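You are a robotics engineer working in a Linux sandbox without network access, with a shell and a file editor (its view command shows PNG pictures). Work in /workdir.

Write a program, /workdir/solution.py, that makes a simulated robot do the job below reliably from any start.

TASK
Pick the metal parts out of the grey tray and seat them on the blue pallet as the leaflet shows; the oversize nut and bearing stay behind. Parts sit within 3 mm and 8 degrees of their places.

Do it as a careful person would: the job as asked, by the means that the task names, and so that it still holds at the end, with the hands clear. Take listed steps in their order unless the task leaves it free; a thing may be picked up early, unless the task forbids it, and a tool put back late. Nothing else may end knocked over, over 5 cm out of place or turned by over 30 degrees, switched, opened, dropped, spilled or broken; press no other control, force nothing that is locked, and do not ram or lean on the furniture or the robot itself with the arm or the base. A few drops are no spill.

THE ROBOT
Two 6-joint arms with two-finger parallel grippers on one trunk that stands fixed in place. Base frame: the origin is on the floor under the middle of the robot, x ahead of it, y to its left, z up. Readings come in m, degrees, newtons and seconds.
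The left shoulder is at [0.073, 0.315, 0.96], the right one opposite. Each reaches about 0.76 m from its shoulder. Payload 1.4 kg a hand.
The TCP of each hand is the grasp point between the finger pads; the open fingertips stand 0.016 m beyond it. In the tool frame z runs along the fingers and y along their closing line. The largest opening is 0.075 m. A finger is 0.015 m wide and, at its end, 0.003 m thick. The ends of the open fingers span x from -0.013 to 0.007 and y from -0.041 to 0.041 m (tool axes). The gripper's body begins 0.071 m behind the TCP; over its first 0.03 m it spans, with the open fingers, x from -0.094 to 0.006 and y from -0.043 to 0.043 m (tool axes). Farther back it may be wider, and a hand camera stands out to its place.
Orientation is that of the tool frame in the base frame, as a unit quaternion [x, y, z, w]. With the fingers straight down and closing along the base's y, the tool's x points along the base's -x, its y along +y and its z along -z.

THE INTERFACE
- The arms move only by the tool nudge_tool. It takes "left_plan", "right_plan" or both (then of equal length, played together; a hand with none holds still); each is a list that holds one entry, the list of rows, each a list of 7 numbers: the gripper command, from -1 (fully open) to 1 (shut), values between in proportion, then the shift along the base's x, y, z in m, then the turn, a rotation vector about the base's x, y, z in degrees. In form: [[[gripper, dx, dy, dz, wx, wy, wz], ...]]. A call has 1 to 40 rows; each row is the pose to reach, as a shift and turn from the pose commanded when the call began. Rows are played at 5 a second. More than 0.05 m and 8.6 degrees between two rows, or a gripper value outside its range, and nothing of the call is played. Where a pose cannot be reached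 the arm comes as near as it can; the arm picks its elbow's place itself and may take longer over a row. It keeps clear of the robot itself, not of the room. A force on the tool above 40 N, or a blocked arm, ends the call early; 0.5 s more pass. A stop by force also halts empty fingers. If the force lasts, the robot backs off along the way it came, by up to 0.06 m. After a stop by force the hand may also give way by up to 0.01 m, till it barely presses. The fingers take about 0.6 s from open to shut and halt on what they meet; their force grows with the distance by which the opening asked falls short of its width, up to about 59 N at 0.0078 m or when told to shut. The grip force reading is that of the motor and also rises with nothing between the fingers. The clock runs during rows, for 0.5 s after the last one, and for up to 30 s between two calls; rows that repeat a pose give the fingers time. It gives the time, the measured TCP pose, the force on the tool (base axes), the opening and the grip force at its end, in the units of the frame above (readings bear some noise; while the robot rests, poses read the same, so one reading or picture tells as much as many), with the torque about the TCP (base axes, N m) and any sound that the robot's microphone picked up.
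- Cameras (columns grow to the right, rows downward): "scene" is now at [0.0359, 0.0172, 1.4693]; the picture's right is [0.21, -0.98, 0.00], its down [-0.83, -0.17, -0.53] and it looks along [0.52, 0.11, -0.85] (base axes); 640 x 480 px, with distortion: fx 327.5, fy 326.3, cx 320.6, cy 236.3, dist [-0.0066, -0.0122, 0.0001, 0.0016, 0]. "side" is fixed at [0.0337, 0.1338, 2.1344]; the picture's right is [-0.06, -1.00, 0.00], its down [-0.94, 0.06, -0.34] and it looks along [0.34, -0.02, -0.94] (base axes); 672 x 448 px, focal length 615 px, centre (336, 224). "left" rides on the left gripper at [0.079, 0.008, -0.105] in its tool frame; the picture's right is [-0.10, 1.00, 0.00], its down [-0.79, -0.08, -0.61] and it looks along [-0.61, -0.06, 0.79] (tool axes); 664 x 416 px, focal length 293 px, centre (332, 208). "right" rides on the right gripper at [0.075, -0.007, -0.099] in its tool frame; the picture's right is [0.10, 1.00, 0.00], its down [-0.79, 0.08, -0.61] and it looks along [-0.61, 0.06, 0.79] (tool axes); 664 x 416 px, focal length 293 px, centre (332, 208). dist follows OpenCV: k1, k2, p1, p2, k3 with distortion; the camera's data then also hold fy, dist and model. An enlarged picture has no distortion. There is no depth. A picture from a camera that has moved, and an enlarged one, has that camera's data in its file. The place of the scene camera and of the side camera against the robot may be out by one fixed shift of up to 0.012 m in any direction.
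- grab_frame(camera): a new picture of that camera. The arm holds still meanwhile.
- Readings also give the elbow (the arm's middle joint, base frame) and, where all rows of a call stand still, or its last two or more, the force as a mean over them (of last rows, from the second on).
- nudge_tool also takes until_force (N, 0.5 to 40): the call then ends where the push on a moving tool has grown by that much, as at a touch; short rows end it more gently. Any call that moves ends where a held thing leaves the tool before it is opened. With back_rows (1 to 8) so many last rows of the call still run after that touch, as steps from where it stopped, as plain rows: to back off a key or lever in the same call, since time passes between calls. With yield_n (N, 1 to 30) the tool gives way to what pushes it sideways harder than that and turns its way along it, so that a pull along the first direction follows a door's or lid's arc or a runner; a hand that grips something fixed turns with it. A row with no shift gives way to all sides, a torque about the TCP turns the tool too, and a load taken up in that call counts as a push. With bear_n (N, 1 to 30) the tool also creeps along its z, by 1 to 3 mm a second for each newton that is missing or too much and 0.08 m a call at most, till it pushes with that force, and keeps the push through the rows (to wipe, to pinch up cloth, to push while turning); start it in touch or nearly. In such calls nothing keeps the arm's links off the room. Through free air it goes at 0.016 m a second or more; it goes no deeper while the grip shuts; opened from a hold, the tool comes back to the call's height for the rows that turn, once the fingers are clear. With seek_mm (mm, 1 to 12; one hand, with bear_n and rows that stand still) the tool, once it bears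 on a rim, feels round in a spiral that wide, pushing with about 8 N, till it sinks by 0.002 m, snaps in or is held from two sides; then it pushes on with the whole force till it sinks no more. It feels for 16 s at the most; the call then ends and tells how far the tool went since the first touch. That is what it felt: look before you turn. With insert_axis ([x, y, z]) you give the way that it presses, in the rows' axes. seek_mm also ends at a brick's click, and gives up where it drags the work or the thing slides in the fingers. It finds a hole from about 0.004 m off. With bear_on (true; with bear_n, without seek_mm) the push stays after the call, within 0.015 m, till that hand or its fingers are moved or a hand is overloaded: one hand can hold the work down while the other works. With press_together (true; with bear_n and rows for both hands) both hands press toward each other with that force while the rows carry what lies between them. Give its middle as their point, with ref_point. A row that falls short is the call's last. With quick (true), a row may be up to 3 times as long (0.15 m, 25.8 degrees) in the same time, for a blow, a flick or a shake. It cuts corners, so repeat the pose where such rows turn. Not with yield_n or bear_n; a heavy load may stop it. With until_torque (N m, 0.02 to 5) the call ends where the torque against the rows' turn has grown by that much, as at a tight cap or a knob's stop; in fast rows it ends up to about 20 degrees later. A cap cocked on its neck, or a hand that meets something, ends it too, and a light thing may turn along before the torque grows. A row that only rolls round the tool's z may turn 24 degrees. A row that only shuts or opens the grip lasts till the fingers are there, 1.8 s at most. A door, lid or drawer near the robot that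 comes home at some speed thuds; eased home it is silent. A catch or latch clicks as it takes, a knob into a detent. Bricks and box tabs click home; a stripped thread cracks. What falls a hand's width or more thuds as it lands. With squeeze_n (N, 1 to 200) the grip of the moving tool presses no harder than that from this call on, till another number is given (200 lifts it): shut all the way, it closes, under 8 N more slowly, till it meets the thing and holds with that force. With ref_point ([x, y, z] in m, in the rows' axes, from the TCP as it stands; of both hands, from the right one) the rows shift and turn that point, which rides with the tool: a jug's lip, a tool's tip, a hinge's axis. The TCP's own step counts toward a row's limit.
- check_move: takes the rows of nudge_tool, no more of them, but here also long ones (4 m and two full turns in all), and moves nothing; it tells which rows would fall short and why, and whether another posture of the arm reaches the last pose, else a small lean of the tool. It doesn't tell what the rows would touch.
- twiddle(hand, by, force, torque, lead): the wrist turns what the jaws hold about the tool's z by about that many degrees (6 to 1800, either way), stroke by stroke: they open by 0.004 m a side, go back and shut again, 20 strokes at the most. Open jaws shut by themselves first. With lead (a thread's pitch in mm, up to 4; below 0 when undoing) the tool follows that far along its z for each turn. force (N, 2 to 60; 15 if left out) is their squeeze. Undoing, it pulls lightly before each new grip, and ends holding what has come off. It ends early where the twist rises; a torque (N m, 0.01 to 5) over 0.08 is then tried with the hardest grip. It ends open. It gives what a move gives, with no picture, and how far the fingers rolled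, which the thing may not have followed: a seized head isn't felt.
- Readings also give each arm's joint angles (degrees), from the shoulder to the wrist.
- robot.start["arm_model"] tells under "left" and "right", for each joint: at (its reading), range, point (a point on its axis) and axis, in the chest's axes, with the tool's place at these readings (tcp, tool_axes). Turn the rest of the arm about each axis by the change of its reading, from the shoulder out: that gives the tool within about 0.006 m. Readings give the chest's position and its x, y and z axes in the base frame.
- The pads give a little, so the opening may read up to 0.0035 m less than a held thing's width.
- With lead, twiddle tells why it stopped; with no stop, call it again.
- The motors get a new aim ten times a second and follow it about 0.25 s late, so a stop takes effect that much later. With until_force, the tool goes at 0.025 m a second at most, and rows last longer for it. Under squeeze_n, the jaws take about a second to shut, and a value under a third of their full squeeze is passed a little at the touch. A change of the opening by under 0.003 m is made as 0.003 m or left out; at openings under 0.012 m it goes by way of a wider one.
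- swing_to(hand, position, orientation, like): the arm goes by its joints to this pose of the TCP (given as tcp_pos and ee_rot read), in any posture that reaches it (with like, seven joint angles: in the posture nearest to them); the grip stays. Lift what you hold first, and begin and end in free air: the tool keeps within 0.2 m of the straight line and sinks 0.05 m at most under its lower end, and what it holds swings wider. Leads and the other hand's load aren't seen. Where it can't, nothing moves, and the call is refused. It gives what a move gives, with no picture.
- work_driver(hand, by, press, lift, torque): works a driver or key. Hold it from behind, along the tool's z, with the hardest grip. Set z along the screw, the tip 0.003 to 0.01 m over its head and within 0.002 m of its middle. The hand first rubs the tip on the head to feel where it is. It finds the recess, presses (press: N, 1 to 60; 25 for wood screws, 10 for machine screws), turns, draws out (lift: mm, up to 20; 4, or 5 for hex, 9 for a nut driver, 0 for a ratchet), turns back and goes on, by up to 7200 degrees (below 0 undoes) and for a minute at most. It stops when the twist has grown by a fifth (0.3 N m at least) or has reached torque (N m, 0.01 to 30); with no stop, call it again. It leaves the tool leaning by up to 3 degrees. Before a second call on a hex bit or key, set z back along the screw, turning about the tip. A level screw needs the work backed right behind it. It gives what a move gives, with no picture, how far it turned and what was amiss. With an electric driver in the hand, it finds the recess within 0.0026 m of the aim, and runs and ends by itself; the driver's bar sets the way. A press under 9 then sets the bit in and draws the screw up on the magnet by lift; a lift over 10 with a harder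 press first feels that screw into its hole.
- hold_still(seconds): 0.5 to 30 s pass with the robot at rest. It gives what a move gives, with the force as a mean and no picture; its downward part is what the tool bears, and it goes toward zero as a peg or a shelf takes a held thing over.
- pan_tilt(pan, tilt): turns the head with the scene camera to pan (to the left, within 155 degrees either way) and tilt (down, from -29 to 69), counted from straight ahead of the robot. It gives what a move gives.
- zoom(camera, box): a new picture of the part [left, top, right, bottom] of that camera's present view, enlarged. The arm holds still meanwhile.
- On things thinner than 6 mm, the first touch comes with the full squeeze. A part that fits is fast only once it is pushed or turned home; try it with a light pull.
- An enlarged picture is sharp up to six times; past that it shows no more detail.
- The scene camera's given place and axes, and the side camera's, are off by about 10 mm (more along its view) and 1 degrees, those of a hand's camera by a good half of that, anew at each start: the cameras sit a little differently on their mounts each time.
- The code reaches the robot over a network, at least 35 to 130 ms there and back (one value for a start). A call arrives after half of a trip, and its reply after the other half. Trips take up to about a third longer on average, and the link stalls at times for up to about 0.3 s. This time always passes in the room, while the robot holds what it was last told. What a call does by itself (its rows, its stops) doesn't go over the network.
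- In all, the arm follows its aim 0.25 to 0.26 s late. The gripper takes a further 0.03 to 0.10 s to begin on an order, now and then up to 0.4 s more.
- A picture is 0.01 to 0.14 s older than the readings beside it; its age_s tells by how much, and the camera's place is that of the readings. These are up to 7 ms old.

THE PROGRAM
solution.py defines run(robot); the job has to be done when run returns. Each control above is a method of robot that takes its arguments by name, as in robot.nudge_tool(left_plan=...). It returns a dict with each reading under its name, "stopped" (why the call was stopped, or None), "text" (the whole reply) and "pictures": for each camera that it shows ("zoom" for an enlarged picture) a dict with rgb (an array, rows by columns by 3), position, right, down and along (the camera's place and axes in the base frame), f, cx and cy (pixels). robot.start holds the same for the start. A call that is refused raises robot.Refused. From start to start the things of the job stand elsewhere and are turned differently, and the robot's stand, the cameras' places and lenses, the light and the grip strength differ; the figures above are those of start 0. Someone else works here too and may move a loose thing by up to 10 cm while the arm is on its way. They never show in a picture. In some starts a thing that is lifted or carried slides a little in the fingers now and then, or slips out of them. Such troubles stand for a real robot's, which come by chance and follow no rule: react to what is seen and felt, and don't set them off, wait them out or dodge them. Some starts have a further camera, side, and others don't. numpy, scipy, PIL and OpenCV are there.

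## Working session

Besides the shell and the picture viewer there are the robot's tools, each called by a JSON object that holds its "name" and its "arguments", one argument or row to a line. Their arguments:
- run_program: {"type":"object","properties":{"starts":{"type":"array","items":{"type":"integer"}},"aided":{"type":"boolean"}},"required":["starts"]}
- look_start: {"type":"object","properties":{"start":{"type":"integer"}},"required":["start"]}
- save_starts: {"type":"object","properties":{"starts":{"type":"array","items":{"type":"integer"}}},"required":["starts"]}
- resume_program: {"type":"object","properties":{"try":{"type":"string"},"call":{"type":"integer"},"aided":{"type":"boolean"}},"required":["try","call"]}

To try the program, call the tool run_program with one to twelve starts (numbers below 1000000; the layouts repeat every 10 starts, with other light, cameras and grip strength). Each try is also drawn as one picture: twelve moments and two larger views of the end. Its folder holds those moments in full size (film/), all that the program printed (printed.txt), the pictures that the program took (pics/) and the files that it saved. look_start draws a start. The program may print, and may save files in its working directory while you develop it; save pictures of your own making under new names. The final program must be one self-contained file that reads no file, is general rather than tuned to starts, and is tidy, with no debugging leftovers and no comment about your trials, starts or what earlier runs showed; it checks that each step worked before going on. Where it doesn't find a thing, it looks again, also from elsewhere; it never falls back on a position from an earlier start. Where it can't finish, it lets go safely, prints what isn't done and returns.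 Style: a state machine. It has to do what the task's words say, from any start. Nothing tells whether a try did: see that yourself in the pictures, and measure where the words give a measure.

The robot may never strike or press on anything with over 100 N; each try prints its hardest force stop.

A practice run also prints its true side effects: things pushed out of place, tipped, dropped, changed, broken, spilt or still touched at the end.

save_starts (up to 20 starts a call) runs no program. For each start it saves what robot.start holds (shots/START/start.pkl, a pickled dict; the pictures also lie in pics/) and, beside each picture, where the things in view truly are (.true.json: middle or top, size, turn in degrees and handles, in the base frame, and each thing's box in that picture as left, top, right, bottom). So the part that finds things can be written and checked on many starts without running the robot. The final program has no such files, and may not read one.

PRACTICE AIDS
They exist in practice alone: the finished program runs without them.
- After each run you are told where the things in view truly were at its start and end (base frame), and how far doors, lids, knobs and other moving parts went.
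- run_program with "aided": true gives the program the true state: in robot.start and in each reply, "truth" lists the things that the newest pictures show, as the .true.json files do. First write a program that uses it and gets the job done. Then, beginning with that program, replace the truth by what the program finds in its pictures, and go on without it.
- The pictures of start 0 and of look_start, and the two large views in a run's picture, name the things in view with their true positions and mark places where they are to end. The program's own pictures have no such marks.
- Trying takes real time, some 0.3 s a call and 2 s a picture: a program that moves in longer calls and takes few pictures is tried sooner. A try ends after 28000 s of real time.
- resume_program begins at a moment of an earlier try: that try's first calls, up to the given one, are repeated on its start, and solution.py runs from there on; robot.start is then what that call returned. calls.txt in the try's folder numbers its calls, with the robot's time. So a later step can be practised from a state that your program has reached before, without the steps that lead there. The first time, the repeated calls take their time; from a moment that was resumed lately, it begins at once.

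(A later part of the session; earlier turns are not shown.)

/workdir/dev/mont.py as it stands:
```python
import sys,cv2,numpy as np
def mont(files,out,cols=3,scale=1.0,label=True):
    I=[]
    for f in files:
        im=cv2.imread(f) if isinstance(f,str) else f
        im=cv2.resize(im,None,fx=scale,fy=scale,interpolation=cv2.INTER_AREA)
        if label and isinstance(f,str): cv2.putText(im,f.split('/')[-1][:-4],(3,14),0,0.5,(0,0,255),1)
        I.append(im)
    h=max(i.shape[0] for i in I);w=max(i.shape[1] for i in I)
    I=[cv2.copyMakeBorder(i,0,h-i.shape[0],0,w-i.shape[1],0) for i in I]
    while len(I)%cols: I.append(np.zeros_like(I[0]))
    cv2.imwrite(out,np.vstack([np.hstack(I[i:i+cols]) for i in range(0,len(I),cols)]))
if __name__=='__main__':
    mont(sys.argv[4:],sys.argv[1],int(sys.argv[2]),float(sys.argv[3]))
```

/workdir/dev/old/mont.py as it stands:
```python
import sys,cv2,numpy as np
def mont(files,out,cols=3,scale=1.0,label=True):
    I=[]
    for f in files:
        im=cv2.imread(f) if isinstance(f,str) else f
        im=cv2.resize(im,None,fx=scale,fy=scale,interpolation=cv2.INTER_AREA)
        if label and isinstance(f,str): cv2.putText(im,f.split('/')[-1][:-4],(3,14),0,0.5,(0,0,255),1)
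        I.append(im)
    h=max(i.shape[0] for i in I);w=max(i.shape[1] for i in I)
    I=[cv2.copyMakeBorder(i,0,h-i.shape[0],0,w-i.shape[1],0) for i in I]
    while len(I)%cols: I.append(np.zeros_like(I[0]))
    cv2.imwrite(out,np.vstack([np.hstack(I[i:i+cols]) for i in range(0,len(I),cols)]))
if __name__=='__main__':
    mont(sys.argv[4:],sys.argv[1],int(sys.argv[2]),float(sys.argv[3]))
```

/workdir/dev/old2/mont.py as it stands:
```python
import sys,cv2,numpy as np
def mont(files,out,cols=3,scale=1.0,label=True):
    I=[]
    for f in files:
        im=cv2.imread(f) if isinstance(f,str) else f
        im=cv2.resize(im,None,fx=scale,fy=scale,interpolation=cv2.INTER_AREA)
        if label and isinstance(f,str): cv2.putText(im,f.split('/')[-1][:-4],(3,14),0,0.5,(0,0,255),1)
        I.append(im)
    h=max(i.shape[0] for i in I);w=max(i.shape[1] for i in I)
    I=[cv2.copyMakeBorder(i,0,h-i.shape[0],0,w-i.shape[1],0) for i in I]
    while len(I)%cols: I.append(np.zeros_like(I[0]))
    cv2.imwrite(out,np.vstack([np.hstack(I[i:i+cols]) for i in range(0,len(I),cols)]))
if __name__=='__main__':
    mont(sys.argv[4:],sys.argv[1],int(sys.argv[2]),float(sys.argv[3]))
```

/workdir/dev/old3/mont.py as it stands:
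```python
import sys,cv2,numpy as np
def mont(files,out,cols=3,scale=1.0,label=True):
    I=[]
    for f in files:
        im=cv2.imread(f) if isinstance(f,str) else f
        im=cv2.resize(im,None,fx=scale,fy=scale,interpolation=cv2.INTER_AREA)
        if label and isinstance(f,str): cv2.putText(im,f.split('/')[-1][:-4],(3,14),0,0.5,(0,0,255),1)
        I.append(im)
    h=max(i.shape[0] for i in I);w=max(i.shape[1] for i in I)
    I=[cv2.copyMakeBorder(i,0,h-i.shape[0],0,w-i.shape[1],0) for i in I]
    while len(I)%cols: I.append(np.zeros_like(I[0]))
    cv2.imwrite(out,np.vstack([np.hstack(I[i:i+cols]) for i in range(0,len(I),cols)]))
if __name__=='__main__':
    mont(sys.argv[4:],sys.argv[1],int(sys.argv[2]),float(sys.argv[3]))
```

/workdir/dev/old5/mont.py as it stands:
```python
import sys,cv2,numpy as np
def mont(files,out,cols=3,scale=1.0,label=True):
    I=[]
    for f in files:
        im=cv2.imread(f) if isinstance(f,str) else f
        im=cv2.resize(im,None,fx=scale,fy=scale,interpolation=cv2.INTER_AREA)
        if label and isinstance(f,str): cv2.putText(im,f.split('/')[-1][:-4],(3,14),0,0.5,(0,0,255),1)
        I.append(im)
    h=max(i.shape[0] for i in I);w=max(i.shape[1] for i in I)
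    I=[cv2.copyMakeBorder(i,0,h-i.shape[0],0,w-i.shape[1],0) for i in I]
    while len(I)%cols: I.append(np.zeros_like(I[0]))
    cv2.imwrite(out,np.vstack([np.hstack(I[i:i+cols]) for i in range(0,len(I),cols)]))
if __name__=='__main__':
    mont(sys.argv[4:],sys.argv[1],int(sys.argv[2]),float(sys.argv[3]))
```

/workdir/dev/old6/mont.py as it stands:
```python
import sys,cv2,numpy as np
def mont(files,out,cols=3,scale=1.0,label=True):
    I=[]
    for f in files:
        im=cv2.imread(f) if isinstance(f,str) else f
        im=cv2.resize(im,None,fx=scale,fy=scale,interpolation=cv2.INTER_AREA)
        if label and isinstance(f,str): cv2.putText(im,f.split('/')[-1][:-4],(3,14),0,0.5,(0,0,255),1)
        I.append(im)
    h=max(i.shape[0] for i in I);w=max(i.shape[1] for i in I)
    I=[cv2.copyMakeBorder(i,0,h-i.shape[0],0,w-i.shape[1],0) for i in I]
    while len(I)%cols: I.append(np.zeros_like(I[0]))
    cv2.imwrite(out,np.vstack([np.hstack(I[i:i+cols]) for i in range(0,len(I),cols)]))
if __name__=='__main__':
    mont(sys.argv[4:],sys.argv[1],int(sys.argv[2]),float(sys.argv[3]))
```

```bash
cd /workdir/dev; cat find.py
```

```text
# ---------------------------------------------------------------- finding things in pictures

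def disc(radius):
    return cv2.getStructuringElement(cv2.MORPH_ELLIPSE, (2 * int(round(radius)) + 1,) * 2)


def opened(mask, radius):
    return cv2.morphologyEx(mask.astype(np.uint8), cv2.MORPH_OPEN, disc(radius)).astype(bool)


def colours(view):
    return cv2.GaussianBlur(view.rgb / np.float32(255), (0, 0), 1).transpose(2, 0, 1)


def tint(view):
    """Each pixel's colour, whatever its brightness: the logarithms of red and green over blue."""
    light = np.log(view.smooth(1.0) + 0.004)
    return light[..., :2] - light[..., 2:]


def blue_mask(view):
    red, green, blue = colours(view)
    return (blue - red > np.maximum(0.42 * blue, 0.15)) & (blue > green)


def warm_mask(view, least=0.6):
    """Bronze, brass and the red seal."""
    red, _, blue = colours(view)
    return (red - blue > least * red) & (red > 0.15)


def wood_mask(view, wood):
    """The pixels that have the table's colour, lit or in shade."""
    red, green = (tint(view) - np.log(wood[:2] / wood[2])).transpose(2, 0, 1)
    return (np.abs(red) < 0.45) & (np.abs(green - 0.55 * red) < 0.16) & (view.smooth(1.0)[..., 0] > 0.25 * wood[0])


def patches(mask, scale, least=70e-6):
    """The mask's patches of at least that area (square metres), largest first; scale is in pixels per metre."""
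    mask = cv2.morphologyEx(opened(mask, 1.1 * MM * scale).astype(np.uint8), cv2.MORPH_CLOSE, disc(3 * MM * scale))
    _, labels, stats, _ = cv2.connectedComponentsWithStats(mask)
    areas = stats[1:, cv2.CC_STAT_AREA]
    return [labels == label + 1 for label in np.argsort(-areas) if areas[label] > least * scale ** 2]


def footprint(view, patch, height):
    """The middle, the long side and the heading of a patch that lies at this height."""
    flat = view.on_plane(np.argwhere(patch)[:, ::-1], height)[:, :2]
    middle, sides, angle = cv2.minAreaRect(flat.astype(np.float32))
    return np.array([*middle, height]), sorted(sides), (angle + (90 if sides[1] > sides[0] else 0)) * DEG


def pallet_guesses(view, height=None):
    """Rough poses of the pallet, from the largest blue patches; without a height, their size tells their distance."""
    eye = view.frame[:3, 3]
    for patch in patches(blue_mask(view), 1 / MM)[:3]:
        middle, sides, yaw = footprint(view, patch, eye[2] - 1)
        drop = (Pallet.LENGTH + Pallet.WIDTH + 0.012) / sum(sides) if height is None else eye[2] - height
        yield pose(rot(yaw * Z), eye + drop * (middle - eye))


def tray_guesses(view, height, wood):
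    """Rough poses of the tray: a bright rim with dark inside it and the table round it."""
    cell, xs, ys = 6 * MM, np.arange(0.0, 1.1, 6 * MM), np.arange(-0.9, 0.9, 6 * MM)
    pixels = view.pixels(grid(xs, ys, [height])).reshape(len(xs), len(ys), 2).astype(np.float32)
    bright = np.log(view.sample(pixels, 1.0).mean(-1) + 0.01)
    table = cv2.remap(wood_mask(view, wood).astype(np.float32), pixels[..., 0], pixels[..., 1], cv2.INTER_NEAREST)
    found = []
    for yaw in np.arange(-90, 90, 3) * DEG:
        local = np.abs(grid(span(0.3, cell), span(0.3, cell), [0]) @ rot(yaw * Z))[:, :2]
        beyond = (local - np.array(Tray.OUTER) / 2).max(1).reshape(len(span(0.3, cell)), -1)
        rim, inside, round_it = (band / band.sum() for band in (
            (beyond > -0.014) & (beyond < 0), (beyond > -0.04) & (beyond < -0.016), (beyond > 0.003) & (beyond < 0.03)))
        score = cv2.filter2D(bright, -1, rim - inside) + cv2.filter2D(table, -1, round_it - rim - inside)
        row, column = np.unravel_index(score.argmax(), score.shape)
        found.append((score.max(), pose(rot(yaw * Z), [xs[row], ys[column], height])))
    scores, frames = (np.array(column) for column in zip(*found))
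    yield from distinct(frames, scores, 3, 0.03, 0.2)


def fit_large(model, view, starts, covariance, prior=None):
    """The best fit of the pallet, the tray or a group from these rough poses."""
    fits = [fit_edges(model, view, start, covariance, [9, 6, 4, 3, 2, 1.5, 1, 0.8], prior) for start in starts]
    return max(fits, key=lambda fit: fit.count)


class Group:
    """Several things as one model with this frame."""

    def __init__(self, things, frame):
        self.frame = frame
        self.members = [(thing, inv(frame) @ thing.frame) for thing in things]

    def edges(self, eye):
        edges = Edges()
        for thing, frame in self.members:
            own, axes = thing.edges(apply(inv(frame), eye)), frame[:3, :3].T
            edges.add(apply(frame, own.points), own.along @ axes, own.out @ axes, own.look, own.seen, own.weight)
        edges.done()
        for thing, frame in self.members:
            if isinstance(thing, Tray):
                edges.seen = edges.seen & ~thing.hides(apply(inv(frame), edges.points), apply(inv(frame), eye))
        return edges


def sight(group, view, tool, reach):
    """Fits a group in the picture of a hand's camera, whose line of sight may be off by reach (degrees)."""
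    eye, axes = view.frame[:3, 3], view.frame[:3, :3]
    turns = axes @ rot(grid(span(reach, 1), span(reach, 1), span(reach / 2, 4)) * DEG) @ axes.T
    nearer = np.outer(span(reach * 4 * MM, 0.012), -Z)
    frames = (pose(turns, eye + nearer[:, None]) @ pose(shift=-eye) @ group.frame).reshape(-1, 4, 4)
    starts = [group.frame, *distinct(frames, rank(group, view, frames, 3 * MM), 3, 0.01, 0.05)]
    covariance = hinged(inv(group.frame) @ tool, [reach * 2.5 * MM] * 3 + [reach / 4 * DEG] * 3)
    return fit_large(group, view, starts, covariance, group.frame)


def head_surplus(frame, view, odd):
    """How much wider a screw in this pose looks at its head than at its tip, in a map of what is not the ground."""
    across = span(11 * MM, 0.5 * MM)[:, None] * unit(np.cross(Z, apply(inv(frame), view.frame[:3, 3])))
    widths = []
    for height in (50 * MM, 6 * MM):
        points = apply(frame, (height + span(3 * MM, MM))[:, None, None] * Z + across)
        if view.hides(points.reshape(-1, 3)).any():
            return 6 * MM
        section = cv2.remap(odd, view.pixels(points).astype(np.float32), None, cv2.INTER_LINEAR).mean(0)
        widths.append((2 * section > section.max() + min(section[0], section[-1])).sum() * 0.5 * MM)
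    return widths[0] - widths[1]


def fit_gleam(part, view, reach, turn):
    """Fits a lying screw, seen from the side. Its outline mirrors the ground, so the band along its top has to tell."""
    light = view.smooth(1.0) + 0.004
    near = view.silhouette(part.middle + circle(0.045, 8)[0]) & part.ground.region(view)
    if not near.any():
        return Fit(part.frame)
    change = np.log(light / np.median(light[near], 0))
    odd = np.clip(np.maximum(np.abs(change[..., 2] - change[..., 0]) / 0.7, change.mean(-1) / 1.4), 0, 1)
    odd = cv2.morphologyEx(odd, cv2.MORPH_TOPHAT, np.ones([int(0.012 * view.scale(part.middle)) * 2 + 1] * 2))
    fit = Fit(part.frame)
    for reach, step, turns in ((reach, 1.5 * MM, span(turn, 5 * DEG)), (1.5 * MM, 0.3 * MM, span(4 * DEG, DEG))):
        blurred = cv2.GaussianBlur(odd, (0, 0), max(0.5, (step / 2 + 0.3 * MM) * view.scale(part.middle)))
        start = fit.frame
        centre = apply(start, part.kind.middle)
        shifts = pose(shift=grid(span(reach, step), span(reach, step), [0]) + centre)
        for angle in turns:
            frames = shifts @ pose(rot(angle * Z)) @ pose(shift=-centre) @ start
            frame, means = frames[len(frames) // 2], []
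            for points in part.kind.shape.gleam(apply(inv(frame), view.frame[:3, 3]), part.up):
                pixels = view.pixels(apply(frames, points[~view.hides(apply(frame, points))])).astype(np.float32)
                total = cv2.remap(blurred, pixels, None, cv2.INTER_LINEAR).sum(1) if pixels.size else 0
                means.append(total / max(len(points), 1))
            scores = np.broadcast_to(means[0] - means[1], len(frames))
            if scores.max() > fit.share:
                fit = Fit(frames[scores.argmax()], scores.max())
    return Fit(fit.frame, fit.share * np.interp(head_surplus(fit.frame, view, odd) / MM, [-4, 3], [0.4, 1]))


def refit(part, view, reach, turn=0.0, sink=0.7 * MM):
    """The best fit of a part within a reach (m) and a turn of its supposed pose."""
    lying, long = abs(part.up[2]) < 0.9, part.kind.name == "screw"
    if lying and long and facing(part.middle, part.frame[:3, 2], view.frame[:3, 3]) < 0.72:
        return fit_gleam(part, view, reach, turn)
    turns = span(turn, (5 if long else 10) * DEG) if part.kind.sides or lying else [0.0]
    covariance = spread(part.up, 5 * MM, 4 * MM if part.propped else sink, 0.3, 0.2 if part.propped else 0.01)
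    fits = [fit_edges(part, view, start, covariance, [2.5, 1.5, 1])
            for start in search(part, view, part.frame, part.middle, reach, 2 * MM, turns, 2 + long)]
    return max(fits, key=lambda fit: fit.count, default=Fit(part.frame))


def colour_match(kind, view, mask):
    """How well the colour under a mask suits a kind, from 0 to 1."""
    warm = warm_mask(view, 0.42 if kind.hue else 0.6) & mask
    if warm.sum() < 0.15 * mask.sum():
        return 1.0 if kind.hue is None else 0.3
    red, green, _ = colours(view)
    return 0.3 + 0.7 * math.exp(-((np.median(green[warm] / red[warm]) - (kind.hue or 2)) / 0.2) ** 2)


def explain(view, patch, ground, kind, tip):
    """The scores and poses with which a part of this kind, at this tip, explains a patch of the picture."""
    middle, sides, heading = footprint(view, patch, ground.height + 10 * MM)
    size, match = max(2 * kind.shape.radius, kind.shape.height), colour_match(kind, view, patch)
    if not 0.6 * size < sides[1] < size + 0.04 or match < 0.4:
        return
    light, upright, propped = np.sqrt(view.smooth(1.0).max(-1)) * patch, abs(math.cos(tip)) > 0.9, tip not in kind.rests
    turn = 10 * DEG if size > 0.05 else 30 * DEG if upright else 90 * DEG
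    yaws = np.arange(0, 360, 60 if propped and size < 0.05 else 360 if upright and not propped else 180) * DEG
    for yaw in heading + yaws + (kind.name == "screw") * math.pi / 2:
        part = Part(kind, kind.resting(tip, yaw, middle - 10 * MM * Z), ground, propped=propped)
        eye = view.frame[:3, 3]
        part.frame[:2, 3] += ((eye - middle) * (part.middle[2] - middle[2]) / (eye[2] - middle[2]))[:2]
        fit = refit(part, view, 10 * MM, turn)
        part.frame = fit.frame
        part.propped = propped and not part.stands_flat()
        cover = part.cover(view, 0.5 * MM)
        explained, filled = light[cover].sum() / light.sum(), patch[cover].sum() / max(cover.sum(), 1)
        score = match * fit.share * explained ** 2 * min(1, 2 * filled) * (0.8 if part.propped else 1)
        if DEBUG: note('identify', kind.name, view, part, fit, np.array([match, explained, filled, score, tip / DEG]))
        yield score, part


def identify(view, patch, ground, kinds):
    """The best score for a patch, and the part that has it: as it usually rests, else otherwise, else aslant."""
    found = [(0.0, None)]
    for tips in (lambda kind: kind.rests[:1], lambda kind: kind.rests[1:], lambda kind: kind.leans):
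        if max(score for score, _ in found) < 0.55:
            found += [pair for kind in kinds for tip in tips(kind) for pair in explain(view, patch, ground, kind, tip)]
    return max(found, key=lambda pair: pair[0])


class Ground:
    """A level face that parts can rest on; region(view) masks it, foreign(view, region) what has not its colour."""

    def __init__(self, name, region, foreign):
        self.name, self.region, self.foreign, self.height = name, region, foreign, None

    def things(self, view):
        region = self.region(view)
        return region & self.foreign(view, region) if region.any() else region


class Scene:
    """What is known of the table and the things on it, in the head camera's levelled frame."""

    def __init__(self, head):
        self.head, self.pallet, self.tray = head, Pallet(), Tray()
        self.grounds = (Ground("tray", self.foam_region, self.not_foam),
                        Ground("pallet", self.deck_region, lambda view, _: ~blue_mask(view)),
                        Ground("table", self.table_region, self.not_table))
        self.foam, self.deck, self.table = self.grounds
        self.parts, self.lumps, self.hands = [], [], []
        self.wood = self.outline = self.bare = self.tall = self.held = None

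    def survey(self, hands, held=None):
        """Looks at everything anew; hands are the outlines of the parked grippers. Tells whether it found enough."""
        whole, self.hands, self.held = self.head.look(), hands, held
        if self.wood is None and not self.find_level(whole):
            return False
        if not (self.locate(self.pallet, pallet_guesses(whole, self.deck.height), *self.pallet.seated())
                and self.locate(self.tray, tray_guesses(whole, self.table.height + Tray.HEIGHT, self.wood))):
            return False
        for seat in self.pallet.seats:
            seat.filled = seat.filled and (self.sits(seat, self.pallet.view) or self.sits(seat))
        self.map_table(whole)
        self.find_parts()
        return True

    def find_level(self, whole):
        """Levels the head camera by the tray's rim, and learns the table's height and colour."""
        for pallet in pallet_guesses(whole):
            box = apply(pallet, self.pallet.box)
            wood = np.median(whole.smooth(1.0)[whole.silhouette(box, 0.04) & ~whole.silhouette(box, 0.01)], 0) + 0.004
            for guess in tray_guesses(whole, pallet[2, 3] - Pallet.HEIGHT + Tray.HEIGHT, wood):
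                view = self.head.look(apply(guess, self.tray.box * [1.1, 1.1, 1]))
                fit, covariance = Fit(guess), spread(Z, 0.03, 0.03, 0.1, 0.1)
                for _ in range(2):
                    shifts = np.outer([0, -0.025, 0.025, -0.05, 0.05], fit.frame[:3, 3] - view.frame[:3, 3])
                    fit = fit_large(self.tray, view, pose(shift=shifts) @ fit.frame, covariance)
                if DEBUG: note('locate', 'level', view, self.tray, fit)
                if fit.share > 0.8:
                    self.wood, self.tray.frame = wood, self.head.level(fit.frame)
                    self.table.height = self.tray.frame[2, 3] - Tray.HEIGHT
                    self.foam.height = self.tray.frame[2, 3] - Tray.DEPTH
                    self.deck.height = self.table.height + Pallet.HEIGHT
                    return True
        return False

    def locate(self, thing, guesses, *riders):
        """Finds the pallet or the tray, with what rides on it: where it was, or else near one of the guesses."""
        model, best, view = Group([thing, *riders], thing.frame) if riders else thing, Fit(None, 0.5), None
        for guess in itertools.chain([] if thing.frame is None else [thing.frame], guesses):
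            close = self.head.look(apply(guess, thing.box * [1.1, 1.1, 1]))
            starts = [guess] if guess is thing.frame else [guess, guess @ pose(rot(math.pi * Z))]
            for _ in range(2):
                fit = fit_large(model, close, starts, spread(Z, 0.03, 0.02 * MM, 0.1, 0.0002))
                starts = [raised(levelled(fit.frame), guess[2, 3] - fit.frame[2, 3])]
            if DEBUG: note('locate', type(thing).__name__, close, model, fit)
            if fit.share > best.share:
                best, view = Fit(starts[0], fit.share), close
            if best.share > 0.64:
                break
        if view:
            thing.frame, thing.view = best.frame, view
        return view is not None

    def sits(self, seat, view=None):
        """Whether a picture, or else a close-up, shows the seat's part where and as it has to be."""
        part, shape = self.pallet.part_in(seat), seat.kind.shape
        view = view or self.head.closeup(part.middle)
        fit = fit_edges(part, view, part.frame, spread(Z, 2 * MM, 1 * MM, 0.06, 0.03), [2.5, 1.5, 1])
        crown = shape.hull[shape.hull[:, 2] > shape.height - 1.5 * MM]
        found, wanted = apply(fit.frame, crown), apply(part.frame, crown)
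        off = length(view.pixels(found) - view.pixels(wanted)).max() / view.scale(part.middle)
        top = view.silhouette(wanted)
        if DEBUG: note('sits', seat.kind.name, view, part, fit, off * 1e3, blue_mask(view)[top].mean())
        return fit.share > 0.4 and off < 2.2 * MM and blue_mask(view)[top].sum() < 0.4 * top.sum()

    def landmarks(self):
        """All that has sure edges, which a loose screw has not."""
        loose = [part for part in self.parts if part.kind.name != "screw"]
        return [self.pallet, self.tray, *self.pallet.seated(), *loose]

    def fixtures(self, view, margin):
        """A mask of the tray and of the pallet with all that can stand on it."""
        pallet = self.pallet.box + np.outer(self.pallet.box[:, 2] == 0, 0.015 * Z)
        return np.any([view.silhouette(apply(self.tray.frame, self.tray.box), margin),
                       view.silhouette(apply(self.pallet.frame, pallet), margin),
                       *(part.cover(view, margin) for part in self.pallet.seated())], 0)

    def grippers(self, view):
        return np.any([view.silhouette(hand, 0.04) for hand in self.hands], 0)

    def map_table(self, whole):
        """Finds the table's outline, its bare places, and what stands tall on it."""
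        fixtures = self.fixtures(whole, 6 * MM)
        wood = wood_mask(whole, self.wood)
        top = patches(opened(wood, 2) | fixtures, 1 / MM)[0]
        self.outline = whole.on_plane(cv2.convexHull(np.argwhere(top & wood)[:, ::-1])[:, 0], self.table.height)
        other = whole.silhouette(self.outline) & ~top & ~self.grippers(whole)
        self.bare, self.tall = top & wood & ~fixtures, opened(other, 0.04 * whole.scale(self.pallet.frame[:3, 3]))
        self.tall = cv2.dilate(self.tall.astype(np.uint8), disc(12)).astype(bool) & other

    def foam_region(self, view):
        return (view.silhouette(self.tray.outline(Tray.FOAM, Tray.DEPTH, -3 * MM))
                & view.silhouette(self.tray.outline(Tray.INNER, 0, -2 * MM)))

    def deck_region(self, view):
        features = np.any([view.silhouette(hull, 1.5 * MM) for hull in self.pallet.features()], 0)
        return view.silhouette(apply(self.pallet.frame, self.pallet.box * [0.98, 0.97, 0])) & ~features

    def table_region(self, view):
        inland = self.outline - 0.015 * unit(self.outline - self.outline.mean(0))
        return view.silhouette(inland) & ~self.fixtures(view, 3 * MM)

    @staticmethod
    def not_foam(view, region):
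        light = view.smooth(1.5).max(-1)
        return (light > 2.6 * np.median(light[region]) + 0.004) | warm_mask(view)

    def not_table(self, view, region):
        return ~wood_mask(view, np.median(view.smooth(1.0)[region], 0) + 0.004) & ~self.grippers(view)

    def missing(self):
        """The kinds of which fewer parts are known than the kit has."""
        known = [part.kind for part in self.parts + self.pallet.seated() + [self.held] if part]
        return [kind for kind in KINDS.values() if known.count(kind) < kind.count]

    def still_there(self, part):
        views = {self.foam: self.tray.view, self.deck: self.pallet.view}
        view = views.get(part.ground) or self.head.closeup(part.middle)
        fit = refit(part, view, 8 * MM, 10 * DEG)
        if part.handled or part.shift_to(fit.frame) > 2 * MM:
            part.frame = fit.frame
        cover = part.cover(view)
        things = part.ground.things(view) & cover
        if DEBUG: note('still', part.kind.name, view, part, fit, things.sum() / cover.sum())
        return fit.share > 0.4 and things.sum() > 0.2 * cover.sum() and colour_match(part.kind, view, things) > 0.4

    def find_parts(self):
        self.parts, self.lumps = [part for part in self.parts if not part.doubted and self.still_there(part)], []
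        for ground, view in zip(self.grounds, (self.tray.view, self.pallet.view, self.head.whole)):
            if self.missing():
                self.lumps += self.sweep(ground, view, self.head.closeup)
        for seat in self.pallet.seats:
            if not seat.filled and seat.kind in self.missing():
                seat.filled = self.sits(seat, self.pallet.view)
        for kind, under in itertools.product(self.missing(), self.parts):
            if kind in self.missing() and under.kind.can_bear(kind):
                self.look_on_top(under, kind)

    def look_on_top(self, under, kind):
        """Adds a part of this kind if one lies on top of another part."""
        view, top = self.head.closeup(under.middle), apply(under.frame, under.kind.shape.hull)[:, 2].max()
        part = Part(kind, kind.resting(0.0, 0.0, np.r_[under.middle[:2], top]), under.ground)
        fit = refit(part, view, under.kind.shape.radius, 90 * DEG)
        part.frame, part.propped = fit.frame, True
        if DEBUG and fit.share > .45: log('  on top', kind.name, under.kind.name, round(fit.share, 2))
        if fit.share > 0.65 and colour_match(kind, view, part.cover(view)) > 0.4:
            self.parts.append(part)

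    def strays(self, ground, view):
        """The patches on a ground that neither a known part nor the camera's own hand explains."""
        mask = ground.things(view)
        for part in self.parts:
            mask &= ~part.cover(view, 2.5 * MM)
        mask[mask] = ~view.hides(view.on_plane(np.argwhere(mask)[:, ::-1], ground.height))
        return patches(mask, view.scale(view.on_plane(view.size / 2, ground.height)))

    def sweep(self, ground, view, closeup):
        """Takes a close look at each stray patch on a ground, and adds the missing parts; gives the other lumps."""
        found, lumps = [], []
        for patch in self.strays(ground, view):
            middle, sides, _ = footprint(view, patch, ground.height + 10 * MM)
            if sides[1] > 0.12 or sides[0] < 6 * MM or any(length(part.middle - middle) < 0.02 for part in self.parts):
                continue
            close = closeup(middle)
            near = close.silhouette(middle + circle(sides[1] / 2, 8)[0])
            sharp = max(self.strays(ground, close), key=lambda mask: (mask & near).sum(), default=~near)
            score, part = identify(close, sharp, ground, self.missing()) if (sharp & near).any() else (0.0, None)
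            found.append((score, part, (middle, sides[1] / 2)))
        for score, part, lump in sorted(found, key=lambda item: -item[0]):
            if DEBUG and (score < .55 or abs(part.up[2] - math.cos(part.kind.rests[0])) > .1): log('  swept', ground.name, part and (part.kind.name, round(math.degrees(math.acos(np.clip(part.up[2], -1, 1))))), round(score, 2), lump[0] * 1e3)
            if score < 0.3 or part.kind not in self.missing():
                lumps.append(lump)
            elif all(length(other.middle - part.middle) > 0.012 for other in self.parts):
                self.parts.append(part)
        return lumps
```

```bash
cd /workdir/dev; cat pallet.py; cat rec.py; cat lg.py; cat t50.py; python lg.py 030_start105 460 515
```

```text
# ---------------------------------------------------------------- the pallet and the tray

class Seat:
    """A place on the pallet: a pin (radius, height) or a pocket (outline, depth), in the pallet's frame."""

    def __init__(self, kind, x, y, pin=None, pocket=None):
        self.kind, self.pin, self.pocket = KINDS[kind], pin, pocket
        self.middle = np.array([x, y, 0]) * MM
        self.frame = pose(shift=self.middle - (pocket[1] if pocket else 0) * Z)
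        self.entry = pin[1] if pin else pocket[1]
        self.filled = False


def leaflet_seats():
    """The seats in the order of the leaflet's steps."""
    hole, ring = (circle(6.5 * MM, 20), 18 * MM), (circle(24 * MM, 48), 5 * MM)
    six, slot = (hexagon(25 * MM, 4, 2 * MM), 5 * MM), (rectangle(57 * MM, 21 * MM, (12, 5), 3 * MM), 4 * MM)
    return [Seat("screw", -96, 54, pocket=hole), Seat("screw", -40, 54, pocket=hole),
            Seat("bush", 30, 54, pin=(7.5 * MM, 16 * MM)), Seat("bush", 92, 54, pin=(7.5 * MM, 16 * MM)),
            Seat("collar", -96, 0, pin=(9.5 * MM, 12 * MM)), Seat("collar", -40, 0, pin=(9.5 * MM, 12 * MM)),
            Seat("pulley", 26, 0, pin=(4.6 * MM, 18 * MM)), Seat("bearing", 92, 2, pocket=ring),
            Seat("nut", -98, -54, pocket=six), Seat("nut", -46, -54, pocket=six),
            Seat("key", 18, -54, pocket=slot), Seat("key", 88, -54, pocket=slot)]


class Pallet:
    """Origin in the middle of the top face, x along the long side, the label toward -y."""

    LENGTH, WIDTH, HEIGHT = 0.26, 0.172, 0.025

    def __init__(self):
        self.seats = leaflet_seats()
        self.frame = self.view = None
        self.box = corners([self.LENGTH / 2, self.WIDTH / 2, self.HEIGHT / 2]) - self.HEIGHT / 2 * Z

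    def part_in(self, seat):
        return Part(seat.kind, self.frame @ seat.frame, sunk=-seat.frame[2, 3])

    def seated(self):
        return [self.part_in(seat) for seat in self.seats if seat.filled]

    def features(self):
        """Outlines, in the room, of all that belongs on the blue face: label, pins, holes and seated parts."""
        yield apply(self.frame, corners([55 * MM, 5.5 * MM, 0]) - 78 * MM * Y)
        for seat in self.seats:
            if seat.filled:
                yield apply(self.frame @ seat.frame, seat.kind.shape.hull)
            elif seat.pin or seat.entry > 10 * MM:
                radius, height = seat.pin or (8 * MM, 0)
                yield apply(self.frame, seat.middle + np.vstack([circle(radius, 12)[0] + z * Z for z in (0, height)]))

    def posts(self):
        """What stands on the pallet, as upright cylinders: foot, radius, height."""
        for seat in self.seats:
            shape = seat.kind.shape
            if seat.filled and isinstance(shape, Key):
                for x in (-18, 0, 18):
                    yield seat.frame[:3, 3] + x * MM * X, shape.width / 2, shape.height
            elif seat.filled:
                yield seat.frame[:3, 3], shape.radius, shape.height
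            elif seat.pin:
                yield (seat.middle, *seat.pin)

    def edges(self, eye):
        edges = Edges()
        rim, out = rectangle(self.LENGTH, self.WIDTH, (40, 26), 8 * MM)
        top = facing(rim, out + Z, eye)[:, None] < 0
        edges.add(rim - 0.9 * MM * np.where(top, out, Z), np.cross(Z, out), out, BLUE_IN, facing(rim, out, eye) < 0)
        rim, out = rectangle(110 * MM, 11 * MM, (20, 3), 2 * MM)
        edges.add(rim - 78 * MM * Y, np.cross(Z, out), out, BLUE_OUT)
        for seat in self.seats:
            if not seat.filled:
                (self.pin_edges if seat.pin else self.pocket_edges)(edges, seat, eye)
        edges.done()
        for foot, radius, height in self.posts():
            own = np.linalg.norm(edges.points[:, :2] - foot[:2], axis=1) < radius + 0.1 * MM
            edges.seen = edges.seen & (own | ~behind_cylinder(edges.points, eye, foot, radius + MM, height + MM))
        return edges

    @staticmethod
    def pin_edges(edges, seat, eye):
        (radius, height), chamfer = seat.pin, 2 * MM
        rim, out = circle(radius, 24)
        rim, along = rim + seat.middle, np.cross(Z, out)
        wall, cone = facing(rim, out, eye), facing(rim + height * Z, out + Z, eye)
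        edges.add(rim, along, out, BLUE_OUT, wall > 0.1)
        edges.add(rim + (height - chamfer) * Z, along, out, BLUE_OUT, (wall < 0) & (cone > 0.05))
        edges.add(rim + height * Z - chamfer * out, along, out, BLUE_OUT, cone < -0.05)
        points, side = flanks(eye - seat.middle, radius, 2 * MM, height - 3 * MM, 5)
        edges.add(points + seat.middle, Z, side, BLUE_OUT, np.linalg.norm((eye - seat.middle)[:2]) > 0.05)

    @staticmethod
    def pocket_edges(edges, seat, eye):
        (rim, out), depth = seat.pocket
        rim, along, deep = rim + seat.middle, np.cross(Z, out), depth > 10 * MM
        wall = facing(rim, -out, eye) > 0.3
        edges.add(rim - 1.4 * MM * Z, along, out, DARK_IN, wall | (deep & (facing(rim, Z - out, eye) > 0.1)), 0.7)
        if not deep:
            edges.add(rim - depth * Z, along, out, BRIGHT_IN, wall, 0.5)


class Tray:
    """Origin in the middle of the rim's top, y along the long side."""

    OUTER, INNER, FOAM = (0.298, 0.398), (0.2701, 0.3681), (0.2633, 0.3621)
    HEIGHT, DEPTH = 0.117, 0.053

    def __init__(self):
        self.frame = self.view = None
        self.box = corners([*np.divide(self.OUTER, 2), self.HEIGHT / 2]) - self.HEIGHT / 2 * Z

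    def edges(self, eye):
        edges = Edges()
        rim, out = rectangle(*self.OUTER, (30, 40), 15 * MM)
        edges.add(rim, np.cross(Z, out), out, ANY, facing(rim, out, eye) < 0)
        rim, out = rectangle(*self.INNER, (36, 48), 10 * MM)
        edges.add(rim, np.cross(Z, out), out, DARK_IN)
        rim, out = rectangle(6.9 * MM, 17.8 * MM, (2, 4), 2 * MM)
        for middle in corners([0.1426, 0.127, 0])[::2]:
            edges.add(rim + middle, np.cross(Z, out), out, ANY)
        return edges.done()

    def hides(self, points, eye):
        """Which points of its frame the walls hide from eye: those whose line of sight crosses one below the rim."""
        crossings = points + (eye - points) * np.clip(points[:, 2:] / np.minimum(points[:, 2:] - eye[2], -1e-6), 0, 1)
        return np.not_equal(*(np.abs([points, crossings])[..., :2] < np.divide(self.INNER, 2) + MM).all(-1))

    def outline(self, sizes, depth=0.0, margin=0.0):
        return apply(self.frame, corners([sizes[0] / 2 + margin, sizes[1] / 2 + margin, 0]) - depth * Z)

import pickle as _pk, time as _time, traceback as _tb, os as _os
np.set_printoptions(precision=1,suppress=True,linewidth=170)
DEBUG=True
_L=[]
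def log(*a): _L.append('%d '%len(REC.log)+' '.join(str(x) for x in a))
def say(m):
    if m.cost==math.inf: return 'NONE'
    T=m.frame@m.grip.frame; q=m.arm.solve(T); G=m.grip.frame
    return '%s%.1f a%d t%d j6=%.0f w%d %s'%(m.arm.hand[0].upper(),m.cost,math.degrees(math.copysign(math.acos(min(1,-G[2,2])),-G[2,0])),math.copysign(math.degrees(math.acos(min(1,-T[2,2]))),-T[2,0]),q[5]/DEG,m.grip.width*1e3,('seat' if m.seat else '@%.2f,%.2f,%.2f'%tuple(m.frame[:3,3]))+(' ROUGH%d'%math.degrees(math.acos(np.clip(m.frame[2,2],-1,1))) if m.grip.rough else ''))
def note(what,name,view,model,fit,*more):
    if what in('take','held','still','sits','pallet') : REC.views.append(dict(n=len(REC.log),what=what,name=name,cam=view.frame.copy(),prior=model.frame.copy(),fit=fit.frame,share=fit.share,ground=getattr(getattr(model,'ground',None),'name',None)))
    if what in('still','sits','locate','identify'):
        REC.notes.append((len(REC.log),what,name,fit.share,more))
        if what=='identify' or fit.share>{'still':.5,'sits':.47,'locate':.64}[what] and (what!='sits' or (more[0]<1.7 and more[1]<.3)): return
    log(' ',what,name,'%.2f'%fit.share,*[np.round(m,1) if np.ndim(m) else round(float(m),2) for m in more])
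    im=view.rgb[:,:,::-1].copy(); E=edges_in_sight(model,view,fit.frame); U=view.pixels(apply(fit.frame,E.points)[E.seen])
    for u in U:
        if abs(u).max()<5000: cv2.circle(im,tuple(int(x) for x in u*8),6,(0,0,255),-1,cv2.LINE_AA,3)
    if what in('still','sits') and len(U): im=cv2.resize(cv2.getRectSubPix(im,(200,150),tuple(map(float,U.mean(0)))),None,fx=2,fy=2)
    cv2.imwrite('n%04d_%s_%s.jpg'%(len(REC.log),what,name.replace(' ','')),im)
class Rec:
    def __init__(s,r):
        s.r=r; s.start=r.start; s.Refused=r.Refused; s.log=[]; s.t0=_time.time(); s.notes=[]; s.views=[]; s.dice=np.random.default_rng(int(r.start["pictures"]["scene"]["rgb"].sum()))
    def __getattr__(s,name):
        def f(**k):
            if DROP and name=='nudge_tool' and JOB.held and JOB.holding() and _L and _state() in('deliver','take','line_up'):
                key=list(k)[0]; rows=[list(x) for x in k[key][0]]
                if len(rows)>=4 and s.dice.uniform()<DROP*len(rows)/16:
                    i=s.dice.integers(1,len(rows)-1); n=len(rows); rows=rows[:i+1]+[list(rows[min(j,n-1)]) for j in range(i+1,max(n,i+7))]
                    for x in rows[i:i+3]: x[0]=float(np.clip(1-2*(JOB.move.grip.width+.006)/.075,-1,1))
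                    if len(rows)<=40: k={key:[rows]}; log('DROP',JOB.held.kind.name,'row',i,'of',n,(JOB.move.arm.tool()[:3,3]+rows[i][1:4])*1e3)
            a=getattr(s.r,name)(**k)
            b=dict(a); b['pictures']={c:{x:y for x,y in p.items() if x!='rgb'} for c,p in a.get('pictures',{}).items()}
            s.log.append((name,k,b))
            if a.get('stopped'): log('[stopped]',a['stopped'])
            if 'out of reach' in a.get('text',''): log('[reach]',[l[55:150] for l in a['text'].split('\n') if 'out of reach' in l])
            if 'sound' in a or 'thud' in a.get('text',''): log('[sound]',a.get('sound'),[l for l in a['text'].split('\n') if 'thud' in l])
            if len(s.log)>LIMIT: raise SystemExit
            return a
        return f
    def save(s):
        _pk.dump(dict(start=s.start,log=s.log,notes=s.notes,views=s.views,arms=[dict(hand=a.hand,sightings=a.sightings,mount=a.mount,errors=a.errors) for a in JOB.arms]),open('rec.pkl','wb')); open('log.txt','w').write('\n'.join(_L)+'\n')
_run=run
LIMIT=1500
DROP=0.05
def _state():
    for l in _L[::-1]:
        w=l.split()
        if len(w)==2 and hasattr(Job,w[1]): return w[1]
def run(robot):
    global REC,JOB
    REC=Rec(robot)
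    JOB=Job(REC)
    try: JOB.run()
    except SystemExit: print('LIMIT')
    finally:
        REC.save(); print('real',round(_time.time()-REC.t0),'cpu',round(_time.process_time()))
# terse log: one line a move; only odd values are shown in full
import sys,re
import numpy as np
def vec(s):
    m=re.search(r'\[([^\]]*)\]',s); return np.array([float(x) for x in m.group(1).split()]) if m else None
def f(v): return '['+' '.join('%.0f'%x for x in v)+']'
for run in sys.argv[1].split(','):
  lo,hi=(int(sys.argv[2]),int(sys.argv[3])) if len(sys.argv)>2 else (0,10**6)
  out=[];print('==',run)
  for l in open('/workdir/runs/%s/log.txt'%run):
    n,_,t=l.strip().partition(' '); t=re.sub(' +',' ',t).strip()
    if not n.isdigit() or not lo<=int(n)<=hi: continue
    w=t.split()
    if re.search(r'[LR][0-9.]+ a-?\d+ t',t) or t.endswith('NONE'):
        out.append(('\n%s '%n if not re.match(r'[LR][0-9.]+ |NONE',t) else '> ')+re.sub(r' w\d+','',t).replace('j6=','j'))
    elif len(w)==1 and w[0] in('survey','choose','take','deliver','back_off','insert','set_down','line_up','prepare','approach'): pass
    elif w[0]=='miss':
        v=vec(t); out.append('m'+f(v) if np.linalg.norm(v)>5 else '.')
    elif w[0]=='take': out.append('T'+w[2][1:]+(f(vec(t)) if np.linalg.norm(vec(t))>5 else ''))
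    elif w[0]=='held': out.append('H'+w[2][1:]+(f(vec(t)) if abs(vec(t)).max()>3 else ''))
    elif w[0] in('pallet','tray'): out.append(w[0][0].upper()+w[1][1:]+(f(vec(t)) if abs(vec(t)).max()>5 else ''))
    elif w[0]=='grip': out.append('g'+w[1]+(f(vec(t)) if abs(vec(t)).max()>3 else ''))
    elif w[0] in('in','wiggled','down'): out.append(w[0][0]+'%.0f'%vec(t)[2])
    else: out.append('|'+t[:70]+'|')
  print(' '.join(out).replace('. .','..').replace('. .','..'))
# the current code on a recorded survey: python t50.py run call  (call: the survey's grab_frame, counted from 1)
exec(open('base.py').read())
np.set_printoptions(precision=3,suppress=True)
def scene_at(run,ns,quiet=False):
    r=Replay('/workdir/runs/'+run); st={}
    class L:
        def call(_,name,**k):
            i0=st['i']
            if name=='grab_frame': return r.reply(i0)
            c=[i for i in range(i0+1,len(r.log)) if r.log[i][0]=='zoom' and r.log[i][1]['camera']=='scene' and all(r.log[j][0] in('zoom','grab_frame') for j in range(i0,i))]
            return r.reply(min(c,key=lambda i:np.abs(np.subtract(r.log[i][1]['box'],k['box'])).sum()))
    G=[i for i,l in enumerate(r.log) if l[0]=='grab_frame' and l[1]['camera']=='scene']
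    sc=Scene(Head(L()))
    for n in [0]+ns:
        st['i']=next(i for i in G if i>=n); t=time.time(); ok=sc.survey([])
        print(run,st['i']+1,ok,'%.0fs'%(time.time()-t),'missing',[k.name for k in sc.missing()],'filled',sum(s.filled for s in sc.pallet.seats),[(p.kind.name,p.ground.name,p.middle,round(math.degrees(math.acos(p.up[2])))) for p in sc.parts if p.propped or p.ground is not sc.foam])
    return sc
DEBUG=True
def note(*a): pass
def log(*a): print('   ',*a)
if __name__=='__main__': scene_at(sys.argv[1],[int(x) for x in sys.argv[2].split(',')])
== 030_start105

461 nut R1.1 a11 t11 j-92 @0.28,-0.42,0.75 |ROUTE LACKS 0.6| 
465 nut R1.7 a0 t0 j76 @0.28,-0.42,0.75 P.75[-5 -1 14 0 0 -0] T.64 m[-1 2 8] m[-1 2 8] m[-1 1 8] m[-1 1 8] m[-1 1 7] g23.1[0 4 -7] > R0.8 a0 t0 j-59 seat H.43[-0 0 1 -0 3 -1] P.79 H.46 P.72 m[-3 -0 -6] .... i-6 |sits nut 0.46 0.87 0.26| 
504 nut L3.1 a0 t0 j-52 @0.31,0.36,0.82 |ROUTE LACKS 0.6| |sits nut 0.43 0.77 0.26| 
508 nut L3.1 a0 t0 j-52 @0.31,0.36,0.82 |ROUTE LACKS 0.6| |sits nut 0.46 0.76 0.26| 
512 nut L7.7 a21 t21 j63 @0.31,0.36,0.82 P.89 T.81
```

```bash
cd /workdir/runs/030_start105; ls | head -50; grep -n "^4[6-9][0-9] \|^50[0-4] " log.txt | cut -c1-200; cd /workdir/dev; python mont.py /tmp/m.png 3 1 ../runs/030_start105/n04[7-9]*.jpg ../runs/030_start105/n0504*.jpg
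```

```text
calls.txt
film
film.png
log.txt
n0024_pallet_.jpg
n0026_pallet_.jpg
n0031_pallet_.jpg
n0033_pallet_.jpg
n0035_pallet_.jpg
n0038_pallet_.jpg
n0040_pallet_.jpg
n0044_pallet_.jpg
n0046_pallet_.jpg
n0049_pallet_.jpg
n0052_pallet_.jpg
n0055_pallet_.jpg
n0057_pallet_.jpg
n0060_pallet_.jpg
n0062_pallet_.jpg
n0070_pallet_.jpg
n0071_take_screw.jpg
n0078_pallet_.jpg
n0092_pallet_.jpg
n0093_take_screw.jpg
n0100_held_screw.jpg
n0101_pallet_.jpg
n0108_held_screw.jpg
n0109_pallet_.jpg
n0111_held_screw.jpg
n0112_pallet_.jpg
n0128_pallet_.jpg
n0129_take_screw.jpg
n0136_pallet_.jpg
n0151_pallet_.jpg
n0152_take_screw.jpg
n0159_held_screw.jpg
n0160_pallet_.jpg
n0162_held_screw.jpg
n0163_pallet_.jpg
n0179_pallet_.jpg
n0180_take_bush.jpg
n0187_held_bush.jpg
n0188_pallet_.jpg
n0190_held_bush.jpg
n0191_pallet_.jpg
n0207_pallet_.jpg
n0208_take_bush.jpg
n0227_pallet_.jpg
n0228_take_bush.jpg
n0234_held_bush.jpg
318:461 choose
319:461 nut R1.1 a11 t11 j6=-92 w24 @0.28,-0.42,0.75
320:461 take
321:461 ROUTE LACKS 0.6
322:461 survey
323:465 choose
324:465 nut R1.7 a0 t0 j6=76 w24 @0.28,-0.42,0.75
325:465 take
326:467   pallet  0.75 [-4.7 -1.1 14.   0.1  0.1 -0. ] 76.58
327:468   take nut 0.64 [ 0.9 -0.5  0.2]
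328:470 miss [-1.3  1.7  8.3]
329:472 miss [-1.1  1.6  8.1]
330:474 miss [-1.1  1.4  8. ]
331:476 miss [-1.2  1.1  7.7]
332:478 miss [-1.3  1.4  7.3]
333:479 grip 23.1 off [ 0.2  4.3 -7.4]
334:480 deliver
335:480 R0.8 a0 t0 j6=-59 w24 seat
336:484 line_up
337:485   held nut 0.43 [-0.2  0.5  0.8 -0.   3.4 -0.9]
338:486   pallet  0.79 [-0.2 -1.1  1.3 -0.7 -0.7 -0.2] 311.6
339:488   held nut 0.46 [-0.3  0.1  0.5  0.   0.9 -0.8]
340:489   pallet  0.72 [-0.3 -0.1  0.7 -0.6 -0.3 -0.2] 269.63
341:489 insert
342:490 miss [-3.3 -0.3 -5.9]
343:491 miss [1.8 0.2 0.5]
344:492 miss [0.6 1.3 2.7]
345:493 miss [ 0.3 -1.9  0.4]
346:494 miss [0.9 0.8 3. ]
347:495 in [ 0.  -1.3 -6.5]
348:495 back_off
349:498 survey
350:504   sits nut 0.46 0.87 0.26
351:504 choose
352:504 nut L3.1 a0 t0 j6=-52 w24 @0.31,0.36,0.82
353:504 take
354:504 ROUTE LACKS 0.6
355:504 survey
```

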